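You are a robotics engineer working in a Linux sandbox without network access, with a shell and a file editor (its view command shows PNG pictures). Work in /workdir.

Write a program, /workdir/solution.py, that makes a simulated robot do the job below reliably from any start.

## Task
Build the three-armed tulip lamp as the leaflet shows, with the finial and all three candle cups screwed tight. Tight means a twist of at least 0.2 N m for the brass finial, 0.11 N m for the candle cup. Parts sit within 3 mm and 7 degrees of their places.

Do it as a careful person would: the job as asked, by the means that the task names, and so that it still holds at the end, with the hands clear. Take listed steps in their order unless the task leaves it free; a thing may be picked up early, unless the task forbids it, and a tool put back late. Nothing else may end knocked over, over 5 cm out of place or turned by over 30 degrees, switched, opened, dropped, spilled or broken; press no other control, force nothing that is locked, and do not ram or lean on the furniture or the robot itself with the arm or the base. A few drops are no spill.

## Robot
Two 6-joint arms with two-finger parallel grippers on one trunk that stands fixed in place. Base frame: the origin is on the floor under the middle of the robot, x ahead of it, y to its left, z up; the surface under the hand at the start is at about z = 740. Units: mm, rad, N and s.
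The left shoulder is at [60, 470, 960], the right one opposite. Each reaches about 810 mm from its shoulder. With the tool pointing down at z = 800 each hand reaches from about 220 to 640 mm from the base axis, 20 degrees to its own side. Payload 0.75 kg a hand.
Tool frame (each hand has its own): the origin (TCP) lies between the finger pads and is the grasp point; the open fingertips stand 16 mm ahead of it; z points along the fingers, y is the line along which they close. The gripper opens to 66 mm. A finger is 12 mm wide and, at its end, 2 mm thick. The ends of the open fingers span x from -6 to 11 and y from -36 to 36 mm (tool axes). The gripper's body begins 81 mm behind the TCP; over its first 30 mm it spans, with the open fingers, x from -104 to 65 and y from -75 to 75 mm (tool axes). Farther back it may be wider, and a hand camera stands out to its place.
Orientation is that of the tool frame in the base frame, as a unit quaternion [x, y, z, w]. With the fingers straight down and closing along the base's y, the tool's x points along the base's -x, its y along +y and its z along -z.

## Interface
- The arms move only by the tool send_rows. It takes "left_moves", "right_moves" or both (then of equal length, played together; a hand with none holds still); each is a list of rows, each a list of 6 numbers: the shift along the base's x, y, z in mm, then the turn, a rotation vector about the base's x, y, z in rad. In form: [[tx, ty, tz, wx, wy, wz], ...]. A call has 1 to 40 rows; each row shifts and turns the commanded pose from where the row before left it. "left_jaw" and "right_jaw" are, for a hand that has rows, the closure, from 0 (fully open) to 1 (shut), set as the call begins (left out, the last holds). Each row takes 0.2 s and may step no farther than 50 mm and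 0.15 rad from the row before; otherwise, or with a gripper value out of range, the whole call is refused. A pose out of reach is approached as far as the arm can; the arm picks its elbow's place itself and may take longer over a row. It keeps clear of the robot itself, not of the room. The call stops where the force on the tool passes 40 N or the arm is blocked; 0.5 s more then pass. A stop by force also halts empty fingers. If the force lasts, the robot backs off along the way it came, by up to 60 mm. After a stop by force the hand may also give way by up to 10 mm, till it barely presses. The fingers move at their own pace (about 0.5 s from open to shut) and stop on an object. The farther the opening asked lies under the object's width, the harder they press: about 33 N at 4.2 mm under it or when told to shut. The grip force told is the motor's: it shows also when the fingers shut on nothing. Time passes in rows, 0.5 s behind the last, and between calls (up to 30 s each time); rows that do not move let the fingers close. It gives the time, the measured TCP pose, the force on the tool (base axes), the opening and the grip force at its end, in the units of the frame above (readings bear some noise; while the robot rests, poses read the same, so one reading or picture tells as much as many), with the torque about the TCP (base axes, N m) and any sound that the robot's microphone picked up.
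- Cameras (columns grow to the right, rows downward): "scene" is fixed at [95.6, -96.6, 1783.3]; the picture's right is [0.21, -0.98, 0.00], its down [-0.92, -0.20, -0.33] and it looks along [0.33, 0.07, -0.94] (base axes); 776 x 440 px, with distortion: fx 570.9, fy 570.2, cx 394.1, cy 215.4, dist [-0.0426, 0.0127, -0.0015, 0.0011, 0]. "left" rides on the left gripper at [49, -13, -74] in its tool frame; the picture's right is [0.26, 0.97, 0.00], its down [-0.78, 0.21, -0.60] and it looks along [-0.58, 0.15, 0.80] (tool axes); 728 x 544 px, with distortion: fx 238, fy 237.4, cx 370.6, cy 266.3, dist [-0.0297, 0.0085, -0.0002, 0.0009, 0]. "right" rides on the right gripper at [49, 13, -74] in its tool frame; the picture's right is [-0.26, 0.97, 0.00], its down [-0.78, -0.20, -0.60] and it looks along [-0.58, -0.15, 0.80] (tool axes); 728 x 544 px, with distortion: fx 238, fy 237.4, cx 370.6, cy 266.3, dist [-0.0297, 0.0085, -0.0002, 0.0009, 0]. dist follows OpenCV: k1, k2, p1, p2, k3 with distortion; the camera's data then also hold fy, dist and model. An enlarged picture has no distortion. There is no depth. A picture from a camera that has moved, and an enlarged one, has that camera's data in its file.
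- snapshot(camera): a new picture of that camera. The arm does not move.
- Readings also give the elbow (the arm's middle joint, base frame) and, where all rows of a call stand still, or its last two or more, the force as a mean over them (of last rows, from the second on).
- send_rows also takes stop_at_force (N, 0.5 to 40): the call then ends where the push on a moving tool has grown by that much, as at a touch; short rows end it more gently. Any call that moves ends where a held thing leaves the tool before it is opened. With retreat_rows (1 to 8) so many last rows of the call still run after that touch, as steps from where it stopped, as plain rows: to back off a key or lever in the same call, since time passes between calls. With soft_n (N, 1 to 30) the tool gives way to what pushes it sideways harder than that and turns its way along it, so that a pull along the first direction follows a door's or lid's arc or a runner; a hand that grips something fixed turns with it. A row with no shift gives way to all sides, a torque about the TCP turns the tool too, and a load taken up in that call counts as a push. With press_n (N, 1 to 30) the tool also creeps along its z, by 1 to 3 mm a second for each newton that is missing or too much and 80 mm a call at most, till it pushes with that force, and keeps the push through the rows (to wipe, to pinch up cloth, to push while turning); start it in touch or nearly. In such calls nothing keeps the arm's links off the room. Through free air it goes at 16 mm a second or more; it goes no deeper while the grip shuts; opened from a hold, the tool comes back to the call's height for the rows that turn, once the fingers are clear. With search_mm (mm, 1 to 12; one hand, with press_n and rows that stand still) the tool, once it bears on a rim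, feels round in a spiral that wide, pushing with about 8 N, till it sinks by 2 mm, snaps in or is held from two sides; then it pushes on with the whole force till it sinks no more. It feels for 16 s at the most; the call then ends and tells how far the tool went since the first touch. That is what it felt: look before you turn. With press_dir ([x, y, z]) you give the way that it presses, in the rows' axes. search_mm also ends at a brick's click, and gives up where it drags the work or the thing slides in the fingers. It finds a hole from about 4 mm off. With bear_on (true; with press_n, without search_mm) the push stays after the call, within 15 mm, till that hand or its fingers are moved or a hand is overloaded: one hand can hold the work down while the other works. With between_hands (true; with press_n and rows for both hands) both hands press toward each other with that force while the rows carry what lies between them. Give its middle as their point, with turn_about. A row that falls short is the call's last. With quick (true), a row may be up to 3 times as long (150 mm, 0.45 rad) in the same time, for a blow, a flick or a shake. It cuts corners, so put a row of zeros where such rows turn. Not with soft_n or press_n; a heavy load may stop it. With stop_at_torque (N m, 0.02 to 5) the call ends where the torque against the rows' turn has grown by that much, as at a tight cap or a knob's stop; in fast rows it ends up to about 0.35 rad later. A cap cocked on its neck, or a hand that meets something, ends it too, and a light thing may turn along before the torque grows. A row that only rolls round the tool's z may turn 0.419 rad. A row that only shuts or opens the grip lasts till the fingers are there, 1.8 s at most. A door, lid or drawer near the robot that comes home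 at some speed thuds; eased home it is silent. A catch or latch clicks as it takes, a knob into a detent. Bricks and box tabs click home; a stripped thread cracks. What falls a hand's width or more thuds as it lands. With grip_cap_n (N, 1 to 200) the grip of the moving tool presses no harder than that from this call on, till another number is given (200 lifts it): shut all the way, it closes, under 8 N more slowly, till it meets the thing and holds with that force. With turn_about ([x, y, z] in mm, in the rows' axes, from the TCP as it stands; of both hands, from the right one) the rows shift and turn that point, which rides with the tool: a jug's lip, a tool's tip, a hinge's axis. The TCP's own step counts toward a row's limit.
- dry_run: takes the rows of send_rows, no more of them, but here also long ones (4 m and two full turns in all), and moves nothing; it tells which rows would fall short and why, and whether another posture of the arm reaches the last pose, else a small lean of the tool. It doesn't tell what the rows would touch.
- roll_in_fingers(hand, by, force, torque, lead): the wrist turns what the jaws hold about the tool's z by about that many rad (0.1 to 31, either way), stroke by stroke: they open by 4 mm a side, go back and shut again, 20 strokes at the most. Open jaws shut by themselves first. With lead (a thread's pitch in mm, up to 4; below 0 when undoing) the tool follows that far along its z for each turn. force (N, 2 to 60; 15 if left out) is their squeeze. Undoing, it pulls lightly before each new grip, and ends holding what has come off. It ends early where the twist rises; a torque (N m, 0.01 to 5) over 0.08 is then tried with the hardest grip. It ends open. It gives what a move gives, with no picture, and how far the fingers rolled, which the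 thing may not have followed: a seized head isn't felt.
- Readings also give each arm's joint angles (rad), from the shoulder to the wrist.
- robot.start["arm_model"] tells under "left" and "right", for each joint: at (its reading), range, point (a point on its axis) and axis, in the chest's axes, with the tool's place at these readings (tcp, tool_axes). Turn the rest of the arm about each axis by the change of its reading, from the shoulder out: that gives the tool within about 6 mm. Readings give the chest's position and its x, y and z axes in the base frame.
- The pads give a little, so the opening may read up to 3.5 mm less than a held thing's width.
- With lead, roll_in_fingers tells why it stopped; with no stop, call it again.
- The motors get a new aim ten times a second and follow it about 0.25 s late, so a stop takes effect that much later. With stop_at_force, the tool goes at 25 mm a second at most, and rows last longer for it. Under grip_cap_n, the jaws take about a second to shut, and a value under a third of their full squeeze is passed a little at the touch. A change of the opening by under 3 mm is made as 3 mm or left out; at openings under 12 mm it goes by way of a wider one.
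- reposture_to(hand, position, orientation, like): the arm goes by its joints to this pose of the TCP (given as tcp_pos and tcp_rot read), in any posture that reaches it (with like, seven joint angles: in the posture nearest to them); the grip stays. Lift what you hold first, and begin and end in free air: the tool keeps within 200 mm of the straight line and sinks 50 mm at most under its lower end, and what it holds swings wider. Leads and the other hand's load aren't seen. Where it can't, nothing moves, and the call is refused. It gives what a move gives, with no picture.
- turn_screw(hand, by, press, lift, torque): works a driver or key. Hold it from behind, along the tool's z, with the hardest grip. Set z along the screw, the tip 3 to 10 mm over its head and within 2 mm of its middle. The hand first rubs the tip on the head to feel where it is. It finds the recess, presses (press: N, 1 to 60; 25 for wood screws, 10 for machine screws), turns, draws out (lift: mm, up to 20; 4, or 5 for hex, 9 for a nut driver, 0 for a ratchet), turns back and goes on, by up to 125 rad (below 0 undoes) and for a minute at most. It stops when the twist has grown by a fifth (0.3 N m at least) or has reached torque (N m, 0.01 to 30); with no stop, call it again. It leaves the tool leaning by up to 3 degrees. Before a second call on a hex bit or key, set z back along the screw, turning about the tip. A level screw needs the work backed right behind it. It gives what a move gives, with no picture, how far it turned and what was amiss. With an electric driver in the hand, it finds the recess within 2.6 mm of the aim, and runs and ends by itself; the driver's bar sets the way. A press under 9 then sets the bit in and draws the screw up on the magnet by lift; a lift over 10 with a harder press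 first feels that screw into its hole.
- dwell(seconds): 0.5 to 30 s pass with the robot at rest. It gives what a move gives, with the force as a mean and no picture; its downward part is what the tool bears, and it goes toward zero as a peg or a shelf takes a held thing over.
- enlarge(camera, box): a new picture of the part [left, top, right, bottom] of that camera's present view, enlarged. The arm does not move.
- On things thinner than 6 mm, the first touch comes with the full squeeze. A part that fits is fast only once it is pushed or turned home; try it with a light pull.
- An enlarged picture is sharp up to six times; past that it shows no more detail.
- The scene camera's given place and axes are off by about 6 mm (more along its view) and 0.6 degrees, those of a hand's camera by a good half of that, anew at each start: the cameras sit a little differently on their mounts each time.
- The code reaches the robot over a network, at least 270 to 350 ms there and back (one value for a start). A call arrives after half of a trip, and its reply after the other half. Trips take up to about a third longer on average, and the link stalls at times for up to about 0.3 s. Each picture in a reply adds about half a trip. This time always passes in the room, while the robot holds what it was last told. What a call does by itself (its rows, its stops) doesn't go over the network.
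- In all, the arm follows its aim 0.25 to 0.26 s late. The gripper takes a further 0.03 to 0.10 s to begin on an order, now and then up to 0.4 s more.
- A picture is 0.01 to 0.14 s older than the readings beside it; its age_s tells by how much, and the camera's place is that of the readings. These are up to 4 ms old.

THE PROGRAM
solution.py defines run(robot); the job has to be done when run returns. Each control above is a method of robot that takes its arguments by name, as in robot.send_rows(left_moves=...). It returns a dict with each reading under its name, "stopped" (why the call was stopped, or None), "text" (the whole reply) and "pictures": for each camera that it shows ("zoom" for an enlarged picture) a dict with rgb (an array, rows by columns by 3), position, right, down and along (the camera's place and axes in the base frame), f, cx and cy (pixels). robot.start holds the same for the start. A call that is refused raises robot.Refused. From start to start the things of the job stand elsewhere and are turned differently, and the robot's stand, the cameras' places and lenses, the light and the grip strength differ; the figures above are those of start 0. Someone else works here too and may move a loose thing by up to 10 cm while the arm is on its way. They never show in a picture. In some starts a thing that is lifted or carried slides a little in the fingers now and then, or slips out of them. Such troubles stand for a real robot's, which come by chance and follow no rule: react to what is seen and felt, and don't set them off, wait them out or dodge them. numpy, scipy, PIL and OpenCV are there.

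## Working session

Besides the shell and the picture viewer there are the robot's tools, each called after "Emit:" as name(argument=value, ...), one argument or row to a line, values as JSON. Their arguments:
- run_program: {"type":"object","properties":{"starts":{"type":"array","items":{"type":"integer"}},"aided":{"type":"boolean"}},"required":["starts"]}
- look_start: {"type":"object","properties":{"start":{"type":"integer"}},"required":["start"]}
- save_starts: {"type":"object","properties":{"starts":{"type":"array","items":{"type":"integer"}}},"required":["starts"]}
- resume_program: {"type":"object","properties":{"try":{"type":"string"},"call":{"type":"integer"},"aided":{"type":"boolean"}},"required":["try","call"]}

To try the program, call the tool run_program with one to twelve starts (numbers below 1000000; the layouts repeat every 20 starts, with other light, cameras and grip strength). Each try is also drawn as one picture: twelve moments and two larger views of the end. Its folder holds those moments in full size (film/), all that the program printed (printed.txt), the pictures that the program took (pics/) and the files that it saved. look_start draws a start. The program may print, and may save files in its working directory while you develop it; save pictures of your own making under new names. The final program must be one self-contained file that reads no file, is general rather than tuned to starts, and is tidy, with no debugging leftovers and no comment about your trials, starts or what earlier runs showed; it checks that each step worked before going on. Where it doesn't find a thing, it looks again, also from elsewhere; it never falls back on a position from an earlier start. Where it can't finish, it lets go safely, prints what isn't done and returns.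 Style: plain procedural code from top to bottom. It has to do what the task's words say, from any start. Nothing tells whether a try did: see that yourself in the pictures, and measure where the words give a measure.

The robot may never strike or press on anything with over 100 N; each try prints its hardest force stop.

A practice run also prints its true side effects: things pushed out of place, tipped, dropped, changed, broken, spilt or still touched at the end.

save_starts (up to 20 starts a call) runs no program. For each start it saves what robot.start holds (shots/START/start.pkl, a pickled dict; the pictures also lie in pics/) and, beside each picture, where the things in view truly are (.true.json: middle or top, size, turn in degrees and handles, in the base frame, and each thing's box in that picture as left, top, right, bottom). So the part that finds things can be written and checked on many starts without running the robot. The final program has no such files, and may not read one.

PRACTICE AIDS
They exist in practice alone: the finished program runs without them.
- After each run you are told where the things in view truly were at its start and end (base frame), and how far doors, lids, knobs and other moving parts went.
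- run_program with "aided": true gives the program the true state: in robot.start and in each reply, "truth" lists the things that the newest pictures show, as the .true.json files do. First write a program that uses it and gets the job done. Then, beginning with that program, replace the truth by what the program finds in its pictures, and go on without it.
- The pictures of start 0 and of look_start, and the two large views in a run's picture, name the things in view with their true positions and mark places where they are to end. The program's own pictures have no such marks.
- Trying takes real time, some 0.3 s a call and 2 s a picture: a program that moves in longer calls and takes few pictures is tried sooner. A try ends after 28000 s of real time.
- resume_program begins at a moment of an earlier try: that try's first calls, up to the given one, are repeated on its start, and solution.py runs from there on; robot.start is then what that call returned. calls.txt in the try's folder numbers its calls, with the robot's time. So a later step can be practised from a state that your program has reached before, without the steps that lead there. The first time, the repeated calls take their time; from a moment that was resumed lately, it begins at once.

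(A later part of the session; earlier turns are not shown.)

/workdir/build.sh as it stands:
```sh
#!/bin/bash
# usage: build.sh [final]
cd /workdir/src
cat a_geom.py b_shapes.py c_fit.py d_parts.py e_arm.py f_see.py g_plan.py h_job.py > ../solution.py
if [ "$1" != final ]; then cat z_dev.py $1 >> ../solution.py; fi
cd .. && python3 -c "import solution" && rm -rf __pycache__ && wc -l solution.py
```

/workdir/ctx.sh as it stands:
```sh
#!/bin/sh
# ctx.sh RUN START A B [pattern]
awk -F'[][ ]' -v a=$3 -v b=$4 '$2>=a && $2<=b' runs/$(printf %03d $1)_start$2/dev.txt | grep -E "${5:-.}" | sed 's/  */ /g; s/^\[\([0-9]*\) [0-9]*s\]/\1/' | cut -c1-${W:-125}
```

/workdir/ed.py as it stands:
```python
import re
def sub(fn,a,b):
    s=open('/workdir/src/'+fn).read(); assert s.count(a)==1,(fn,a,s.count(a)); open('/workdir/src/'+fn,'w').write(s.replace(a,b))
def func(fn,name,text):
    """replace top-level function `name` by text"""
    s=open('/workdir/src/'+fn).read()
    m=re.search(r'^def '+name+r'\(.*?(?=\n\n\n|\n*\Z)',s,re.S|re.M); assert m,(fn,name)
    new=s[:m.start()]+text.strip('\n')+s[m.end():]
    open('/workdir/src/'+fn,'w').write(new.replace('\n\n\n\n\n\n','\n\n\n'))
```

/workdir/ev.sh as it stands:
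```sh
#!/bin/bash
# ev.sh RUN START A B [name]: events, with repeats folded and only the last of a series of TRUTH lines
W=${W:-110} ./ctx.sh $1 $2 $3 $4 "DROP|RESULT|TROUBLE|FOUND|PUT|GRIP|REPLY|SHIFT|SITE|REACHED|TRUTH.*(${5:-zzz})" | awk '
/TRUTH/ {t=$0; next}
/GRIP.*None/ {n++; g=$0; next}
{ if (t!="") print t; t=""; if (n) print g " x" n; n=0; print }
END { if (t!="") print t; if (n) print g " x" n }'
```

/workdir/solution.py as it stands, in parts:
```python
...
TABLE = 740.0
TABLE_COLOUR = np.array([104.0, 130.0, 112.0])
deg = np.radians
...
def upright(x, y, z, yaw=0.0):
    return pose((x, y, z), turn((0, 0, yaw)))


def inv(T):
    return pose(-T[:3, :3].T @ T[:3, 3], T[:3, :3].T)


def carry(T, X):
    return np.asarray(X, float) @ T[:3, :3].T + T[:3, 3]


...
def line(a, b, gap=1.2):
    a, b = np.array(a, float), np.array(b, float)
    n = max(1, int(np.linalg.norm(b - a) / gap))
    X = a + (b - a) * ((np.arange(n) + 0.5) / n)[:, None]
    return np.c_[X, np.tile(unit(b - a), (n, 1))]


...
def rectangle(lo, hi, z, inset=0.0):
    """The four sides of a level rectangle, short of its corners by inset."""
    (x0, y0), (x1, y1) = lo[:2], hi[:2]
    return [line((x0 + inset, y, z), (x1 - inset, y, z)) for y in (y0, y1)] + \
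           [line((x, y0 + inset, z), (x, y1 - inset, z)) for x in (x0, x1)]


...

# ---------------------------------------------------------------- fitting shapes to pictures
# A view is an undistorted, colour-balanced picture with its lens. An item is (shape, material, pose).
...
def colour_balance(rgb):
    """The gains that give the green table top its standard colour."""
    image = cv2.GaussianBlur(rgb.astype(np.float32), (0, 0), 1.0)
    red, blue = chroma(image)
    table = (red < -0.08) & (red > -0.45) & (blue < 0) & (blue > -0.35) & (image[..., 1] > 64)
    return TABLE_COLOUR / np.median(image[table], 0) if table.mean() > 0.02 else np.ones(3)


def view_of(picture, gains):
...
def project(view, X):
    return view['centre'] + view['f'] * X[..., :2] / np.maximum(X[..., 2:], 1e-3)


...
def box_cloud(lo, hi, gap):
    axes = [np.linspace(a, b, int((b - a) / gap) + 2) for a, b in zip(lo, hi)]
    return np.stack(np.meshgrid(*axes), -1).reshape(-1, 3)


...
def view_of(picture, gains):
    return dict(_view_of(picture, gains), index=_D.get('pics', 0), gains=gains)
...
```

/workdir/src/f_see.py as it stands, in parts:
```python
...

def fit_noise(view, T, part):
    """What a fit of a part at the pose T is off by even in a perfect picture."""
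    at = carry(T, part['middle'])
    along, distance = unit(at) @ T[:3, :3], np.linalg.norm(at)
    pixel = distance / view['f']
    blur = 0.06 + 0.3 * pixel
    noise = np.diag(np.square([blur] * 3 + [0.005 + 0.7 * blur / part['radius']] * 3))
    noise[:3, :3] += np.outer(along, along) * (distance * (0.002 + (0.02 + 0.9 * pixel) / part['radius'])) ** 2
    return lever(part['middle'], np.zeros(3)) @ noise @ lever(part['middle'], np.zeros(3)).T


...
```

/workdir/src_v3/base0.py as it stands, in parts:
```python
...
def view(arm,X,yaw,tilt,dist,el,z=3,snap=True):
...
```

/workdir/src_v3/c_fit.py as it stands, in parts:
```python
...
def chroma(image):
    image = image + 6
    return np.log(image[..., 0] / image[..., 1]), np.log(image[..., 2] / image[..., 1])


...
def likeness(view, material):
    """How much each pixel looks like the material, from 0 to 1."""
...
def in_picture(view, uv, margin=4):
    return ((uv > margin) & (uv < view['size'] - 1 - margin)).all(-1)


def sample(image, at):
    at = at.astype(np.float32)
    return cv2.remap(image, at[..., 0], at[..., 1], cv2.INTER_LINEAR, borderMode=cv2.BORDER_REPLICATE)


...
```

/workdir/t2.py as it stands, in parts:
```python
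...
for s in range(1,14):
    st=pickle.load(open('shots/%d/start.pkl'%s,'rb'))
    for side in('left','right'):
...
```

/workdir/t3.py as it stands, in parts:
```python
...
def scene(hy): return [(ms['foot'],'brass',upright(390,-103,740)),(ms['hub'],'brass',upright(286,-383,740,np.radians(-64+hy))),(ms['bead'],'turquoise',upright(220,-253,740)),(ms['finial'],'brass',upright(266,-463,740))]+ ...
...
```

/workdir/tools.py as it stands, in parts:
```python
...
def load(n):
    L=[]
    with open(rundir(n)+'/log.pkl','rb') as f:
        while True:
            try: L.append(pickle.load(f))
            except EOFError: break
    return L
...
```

View /workdir/runs/025_start1/film.png

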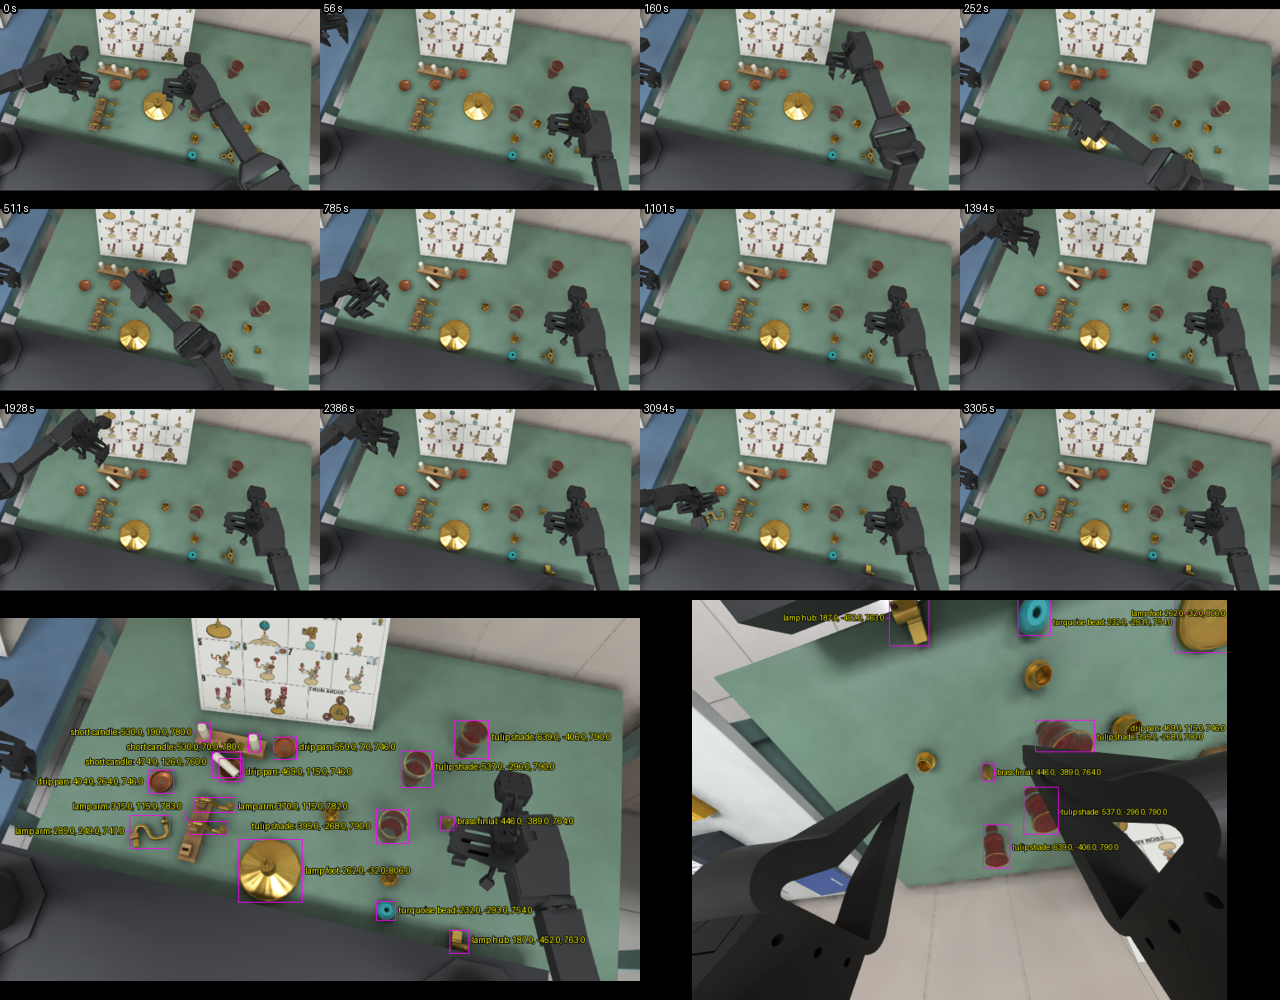

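```bash
cd /workdir; W=130 ./ctx.sh 25 4 326 338 "move|TRUTH|TROUBLE|REPLY"; python3 - <<'E'
from tools import *
for n,name,kw,r in load((25,4)):
    if n in(335,336,337): print(n,r.get('left_joint angles'))
import pickle
w=pickle.load(open(sorted(glob.glob('runs/025_start4/state_*dropped_candle*'))[-1],'rb')) if 0 else None
E
python3 -c "
import pickle;s=pickle.load(open('shots/0/start.pkl','rb'));print(s['arm_model']['left']['range'])"; W=130 ./ctx.sh 25 1 1020 1040 "move|TRUTH|TROUBLE|REPLY|leave_st"; ./ev.sh 25 8 130 900 "candle|arm" | grep -vE "finial|hub|bead|pan|cup"
```

```text
326 TRUTH short candle (380 230 896) yaw -19.0 tilt 92
327 TRUTH short candle (265 286 888) yaw -158.0 tilt 18
328 TRUTH short candle (255 289 815) yaw -168.0 tilt 1
328 move l 104 free (255.0 295.1 833.6) miss (-0.51 -1.36 1.43)(-3 -2 -5) F (-8 2 7)
330 TRUTH short candle (255 288 812) yaw -168.0 tilt 1
330 move l 3 free (255.1 295.3 829.3) miss (-0.43 -0.41 0.55)(-1 4 6) F (-8 2 5)
331 TRUTH short candle (256 288 806) yaw -168.0 tilt 1
331 move l 3 free (255.1 295.3 823.3) miss (-1.50 -0.23 0.28)(-2 6 2) F (-6 1 6)
332 TRUTH short candle (254 288 802) yaw -168.0 tilt 1
332 move l 3 free (255.1 295.3 818.3) miss (0.81 -0.07 -0.29)(3 1 6) F (3 1 5)
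333 TRUTH short candle (255 288 797) yaw -168.0 tilt 1
333 move l 3 free (255.1 295.3 813.3) miss (-0.35 0.20 -0.78)(-2 3 -0) F (-5 0 6)
334 TRUTH short candle (255 288 792) yaw -168.0 tilt 1
334 move l 3 touch (255.1 295.3 808.6) miss (-0.05 0.33 -0.24)(-1 -0 -1) F (-8 0 8)
335 TRUTH short candle (255 288 786) yaw -168.0 tilt 1
335 move l 3 touch (255.1 295.3 803.1) miss (-0.25 0.16 -0.22)(0 1 0) F (-7 -1 8)
336 TRUTH short candle (256 288 780) yaw -168.0 tilt 1
336 move l 3 touch (255.1 295.3 797.6) miss (-0.74 0.32 0.25)(1 2 1) F (-6 -0 8)
337 TRUTH short candle (255 288 775) yaw -168.0 tilt 1
337 move l 3 touch (255.1 295.3 792.1) miss (0.20 0.15 -0.00)(0 2 2) F (-6 -0 9)
337 TROUBLE the left hand can't reach [255. 295. 787.]
335 [0.03, 0.59, 0.0, 2.316, 1.068, 1.25, -2.985]
336 [0.03, 0.613, 0.0, 2.309, 1.072, 1.243, -3.0]
337 [0.03, 0.632, 0.0, 2.306, 1.075, 1.234, -3.014]
[[-3.05433, 3.05433], [-1.81514, 1.22173], [0.0, 0.0], [0.03491, 3.10669], [-3.05433, 3.05433], [-1.8326, 2.19911], [-3.05433, 3.05433]]
1021 TRUTH lamp arm (284 250 785) yaw -57.0 tilt 78
1021 move l 3 free (290.3 248.3 798.1) miss (-1.26 0.88 -1.25)(2 7 -0) F (-4 2 5)
1022 TRUTH lamp arm (281 252 777) yaw -57.0 tilt 79
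1022 move l 3 free (290.3 248.3 792.1) miss (1.88 -0.74 1.03)(-1 -6 4) F (-2 -1 4)
1023 TRUTH lamp arm (282 251 773) yaw -57.0 tilt 79
1023 move l 3 free (290.3 248.3 787.1) miss (0.54 0.05 0.56)(2 -5 -4) F (-6 4 5)
1024 TRUTH lamp arm (281 251 767) yaw -57.0 tilt 79
1024 move l 3 free (290.3 248.3 782.1) miss (1.50 -0.07 0.72)(-5 -1 3) F (1 1 5)
1025 TRUTH lamp arm (283 251 784) yaw -57.0 tilt 79
1025 move l 5 free (290.3 248.3 799.1) miss (0.04 -0.52 1.56)(-3 -3 -0) F (0 -2 -10)
1026 TRUTH lamp arm (283 250 779) yaw -57.0 tilt 79
1026 move l 3 free (290.3 248.3 792.1) miss (0.16 0.86 -0.75)(3 -0 -2) F (1 -0 5)
1027 TRUTH lamp arm (283 250 774) yaw -57.0 tilt 79
1027 move l 3 free (290.3 248.3 787.1) miss (-0.41 0.59 -0.77)(4 2 1) F (1 -3 4)
1028 TRUTH lamp arm (282 251 767) yaw -57.0 tilt 79
1028 move l 3 free (290.3 248.3 782.1) miss (0.82 -0.19 0.87)(-2 -1 5) F (1 0 5)
1029 TRUTH lamp arm (283 252 761) yaw -57.0 tilt 78
1029 move l 3 touch (290.3 248.3 775.8) miss (-0.38 -0.35 0.18)(-3 2 1) F (-3 2 4)
1030 TRUTH lamp arm (284 251 757) yaw -57.0 tilt 78
1030 move l 3 touch (290.3 248.3 770.3) miss (-0.93 -0.18 -1.03)(0 8 -5) F (3 -2 5)
1031 TRUTH lamp arm (283 251 752) yaw -59.0 tilt 80
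1031 move l 3 touch (290.3 248.3 764.8) miss (-0.49 -0.09 -0.52)(-0 2 -5) F (-7 6 7)
1032 TRUTH lamp arm (284 251 747) yaw -61.0 tilt 82
1032 move l 3 touch (290.3 248.3 759.3) miss (-1.15 0.21 -1.01)(0 4 -8) F (-5 7 10)
1033 TRUTH lamp hub (187 -452 762) yaw 0.0 tilt 90
1033 move l 3 touch (290.3 248.3 753.8) miss (-2.28 2.00 -5.94)(10 9 -3) F (-2 6 26)
1036 move l 6 free (293.4 245.6 789.5) miss (-0.81 -0.37 -1.04)(1 2 -3) F (-1 1 -9)
1038 move l 4 free (294.7 245.0 806.8) miss (0.40 0.21 0.34)(3 1 0) F (0 -0 -9)
1039 fit#1578 1039 arm leave_standing z3.5 sh0.33 n375 su2.8 (-1.17 0.65 3.00)(112 241 -43)
1039 TROUBLE the arm has not stayed where it was put
1040 move l 4 touch (293.2 245.2 821.8) miss (-0.39 0.02 0.17)(-1 0 0) F (-1 2 -8)
153 TRUTH short candle (474 247 903) yaw -92.0 tilt 20
153 DROP candle (468 254 869) tilt 20
154 TRUTH short candle (582 278 750) yaw 24.0 tilt 90
207 FOUND candle (581 272 749) lean 91 axis (0.42 -0.91 -0.02)
211 FOUND candle (580 273 749) lean 91 axis (0.42 -0.91 -0.02)
217 GRIP left candle (580 273 749) lean 91 None cpu 0.3 x6
217 TROUBLE there is no way to take the candle
228 FOUND candle (580 272 749) lean 91 axis (0.42 -0.91 -0.01)
234 GRIP left candle (580 272 749) lean 91 None cpu 0.3 x6
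234 TROUBLE there is no way to take the candle
245 FOUND candle (580 272 749) lean 91 axis (0.42 -0.91 -0.01)
251 GRIP left candle (580 272 749) lean 91 None cpu 0.3 x6
251 TROUBLE there is no way to take the candle
262 FOUND candle (580 272 749) lean 91 axis (0.42 -0.91 -0.02)
268 GRIP left candle (580 272 749) lean 91 None cpu 0.3 x6
268 TROUBLE there is no way to take the candle
268 RESULT candle failed
485 GRIP left arm (321 160 782) lean 0 cost 0.0 tool lean 0 cpu 0.2
505 TRUTH lamp arm (321 168 927) yaw -95.0 tilt 34
505 DROP arm (328 193 909) tilt 35
506 TRUTH lamp arm (394 109 747) yaw 89.0 tilt 83
511 FOUND arm (395 105 747) lean 83 axis (0.99 -0.02 0.13)
517 FOUND arm (394 105 747) lean 84 axis (0.99 -0.02 0.11)
520 GRIP right arm (394 105 747) lean 84 None cpu 0.3 x2
523 GRIP left arm (394 105 747) lean 84 cost 25.8 tool lean 9 cpu 0.3
559 TRUTH lamp arm (295 301 747) yaw -18.0 tilt 84
566 PUT arm (300 300 748) lean 83
567 GRIP left arm (300 300 748) lean 83 None cpu 0.2 x1
569 GRIP left arm (300 300 748) lean 83 cost 25.8 tool lean 8 cpu 0.3
606 TRUTH lamp arm (368 86 747) yaw -32.0 tilt 83
612 PUT arm (375 86 747) lean 79
615 GRIP right arm (375 86 747) lean 79 None cpu 0.2 x2
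617 GRIP left arm (375 86 747) lean 79 cost 25.8 tool lean 4 cpu 0.3
651 TRUTH lamp arm (290 297 747) yaw -18.0 tilt 85
658 TROUBLE the arm has not stayed where it was put
662 FOUND arm (297 296 748) lean 82 axis (-0.31 -0.94 0.13)
668 FOUND arm (296 296 748) lean 83 axis (-0.31 -0.94 0.13)
671 GRIP right arm (296 296 748) lean 83 None cpu 0.3 x2
673 GRIP left arm (296 296 748) lean 83 cost 25.8 tool lean 8 cpu 0.3
705 TRUTH lamp arm (368 88 748) yaw -31.0 tilt 83
712 PUT arm (376 86 747) lean 79
715 GRIP right arm (376 86 747) lean 79 None cpu 0.3 x2
717 GRIP left arm (376 86 747) lean 79 cost 25.8 tool lean 5 cpu 0.3
753 TRUTH lamp arm (290 296 747) yaw -17.0 tilt 85
760 PUT arm (301 298 748) lean 77
761 GRIP left arm (301 298 748) lean 77 None cpu 0.2 x1
763 GRIP left arm (301 298 748) lean 77 cost 25.8 tool lean 3 cpu 0.3
806 TRUTH lamp arm (366 101 747) yaw -30.0 tilt 83
810 PUT arm (375 103 747) lean 78
813 GRIP right arm (375 103 747) lean 78 None cpu 0.3 x2
815 GRIP left arm (375 103 747) lean 78 cost 25.8 tool lean 4 cpu 0.3
852 TRUTH lamp arm (301 294 747) yaw -16.0 tilt 84
858 TROUBLE the arm has not stayed where it was put
862 FOUND arm (310 296 748) lean 82 axis (-0.27 -0.95 0.13)
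868 FOUND arm (310 296 748) lean 82 axis (-0.28 -0.95 0.13)
869 GRIP left arm (310 296 748) lean 82 None cpu 0.2 x1
871 GRIP left arm (310 296 748) lean 82 cost 25.8 tool lean 8 cpu 0.3
900 TRUTH lamp arm (361 101 758) yaw -30.0 tilt 85
```

```bash
cd /workdir; ./build.sh >/dev/null; cat > t26.py <<'E'
import pickle,json,glob
from solution import *
from tools import sheet
ims=[]
for s in range(20):
    st=pickle.load(open('shots/%d/start.pkl'%s,'rb'));p=st['pictures']['scene']
    v=view_of(p,colour_balance(p['rgb']))
    tr=json.load(open(glob.glob('shots/%d/pics/*scene.true.json'%s)[0])) if glob.glob('shots/%d/pics/*scene.true.json'%s) else json.load(open(glob.glob('shots/%d/*scene*.true.json'%s)[0]))
    tr=tr if isinstance(tr,list) else tr['things']
    c=np.array([t.get('centre',t.get('middle')) for t in tr if 'candle' in t['name']])
    # top-down rectified view of the table plane
    xs,ys=np.arange(900,100,-2.5),np.arange(650,-850,-2.5)
    X=np.stack([*np.meshgrid(xs,ys,indexing='ij'),np.full((len(xs),len(ys)),740.)],-1)
    uv=project(v,carry(inv(v['told']),X));im=np.clip(cv2.remap(v['image'],uv[...,0].astype('f'),uv[...,1].astype('f'),1),0,255).astype(np.uint8)[...,::-1].copy()
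    P=lambda x,y:(int((650-y)/2.5),int((900-x)/2.5))
    x,y,_=np.median(c,0)
    cv2.line(im,P(x+65,y-230),P(x+65,y+200),(0,0,255),1);cv2.rectangle(im,P(180,-760),P(760,520),(255,0,0),1)
    cv2.putText(im,'%d c(%d %d)'%(s,x,y),(3,14),0,0.5,(0,255,255),1);ims.append(im)
cv2.imwrite('v/a.png',np.vstack([np.hstack(ims[i:i+3]) for i in (0,3,6,9)]))
E
python3 t26.py && echo ok
```

```text
ok
```

View /workdir/v/a.png

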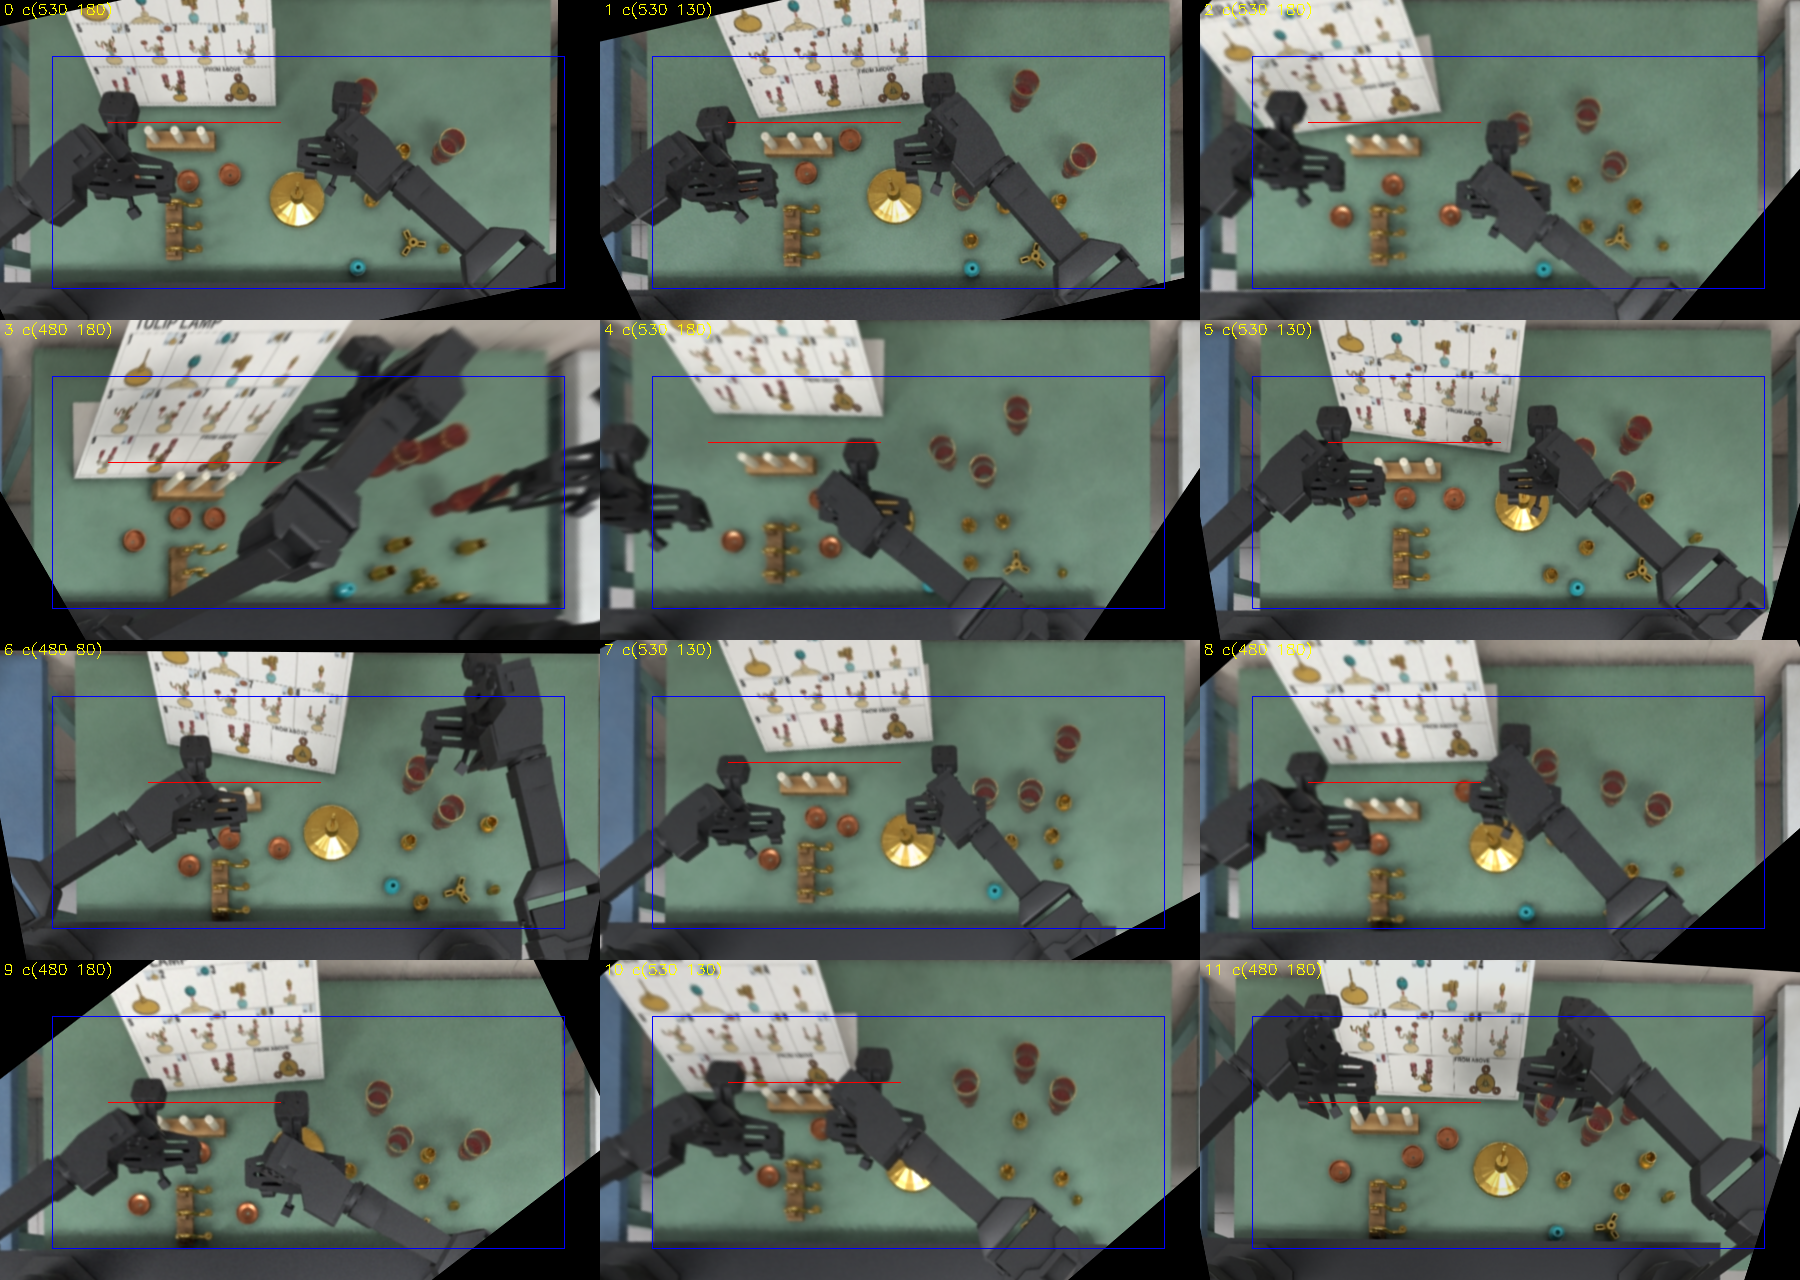

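```bash
cd /workdir; cat > e2.py <<'E'
from ed import *
sub('f_see.py','''def fit_noise(''','''def find_leaflet(view, camera):
    """Points on the leaflet, a white board that leans back from its lower edge on the table; None if it is not seen."""
    X = np.stack(np.meshgrid(np.arange(440, 800, 4.0), np.arange(-400, 560, 4.0), TABLE), -1)[:, :, 0]
    uv = project(view, carry(inv(camera), X))
    white = ((sample(likeness(view, 'wax'), uv) > 0.6) & in_picture(view, uv)).astype(np.uint8)
    board = cv2.morphologyEx(cv2.morphologyEx(white, cv2.MORPH_CLOSE, np.ones((3, 3))), cv2.MORPH_OPEN, np.ones((9, 3)))
    table = sample(is_table(view['image']).astype(np.float32), uv)
    edge = X[:, 4:-1][(board[:, 5:] > board[:, 4:-1]) & (table[:, :-5] + table[:, 2:-3] > 0.5)]
    best = (25, None, None)
    for frame in (upright(*at, yaw) for at in edge for yaw in deg(np.arange(-20, 21))):
        P = carry(inv(frame), edge)
        on_line = P[abs(P[:, 0]) < 4, 1]
        if len(on_line) > best[0]:
            best = len(on_line), frame, on_line
    _, frame, on_line = best
    if frame is None:
        return None
    ends = np.percentile(on_line, [3, 97])
    P = box_cloud((-8, min(ends[0], ends[1] - 430), 0), (-8, max(ends[1], ends[0] + 430), 300), 14)
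    return carry(frame, P + np.outer(P[:, 2], (0.38, 0, 0)))


def fit_noise(''')
func('c_fit.py','colour_balance','''def is_table(image):
    red, blue = chroma(image)
    return (red < -0.08) & (red > -0.45) & (blue < 0) & (blue > -0.35) & (image[..., 1] > 64)


def colour_balance(rgb):
    """The gains that give the green table top its standard colour."""
    image = cv2.GaussianBlur(rgb.astype(np.float32), (0, 0), 1.0)
    table = is_table(image)
    return TABLE_COLOUR / np.median(image[table], 0) if table.mean() > 0.02 else np.ones(3)
''')
E
python3 e2.py; ./build.sh; cat > t26.py <<'E'
import pickle,json,glob,time
from solution import *
ims=[]
for s in range(20):
    st=pickle.load(open('shots/%d/start.pkl'%s,'rb'));p=st['pictures']['scene']
    v=view_of(p,colour_balance(p['rgb']))
    im=np.clip(v['image'],0,255).astype(np.uint8)[...,::-1].copy()
    t=time.time();P=find_leaflet(v,v['told'])
    if P is not None:
        for u in project(v,carry(inv(v['told']),P)): cv2.circle(im,tuple(int(x) for x in u),1,(0,0,255),-1)
    cv2.putText(im,'%d %.2fs'%(s,time.time()-t),(3,24),0,0.8,(0,255,255),2);ims.append(cv2.resize(im,(440,250),interpolation=cv2.INTER_AREA))
cv2.imwrite('v/a.png',np.vstack([np.hstack(ims[i:i+4]) for i in range(0,20,4)]))
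E
python3 t26.py && echo ok
```

```text
2217 solution.py
ok
```

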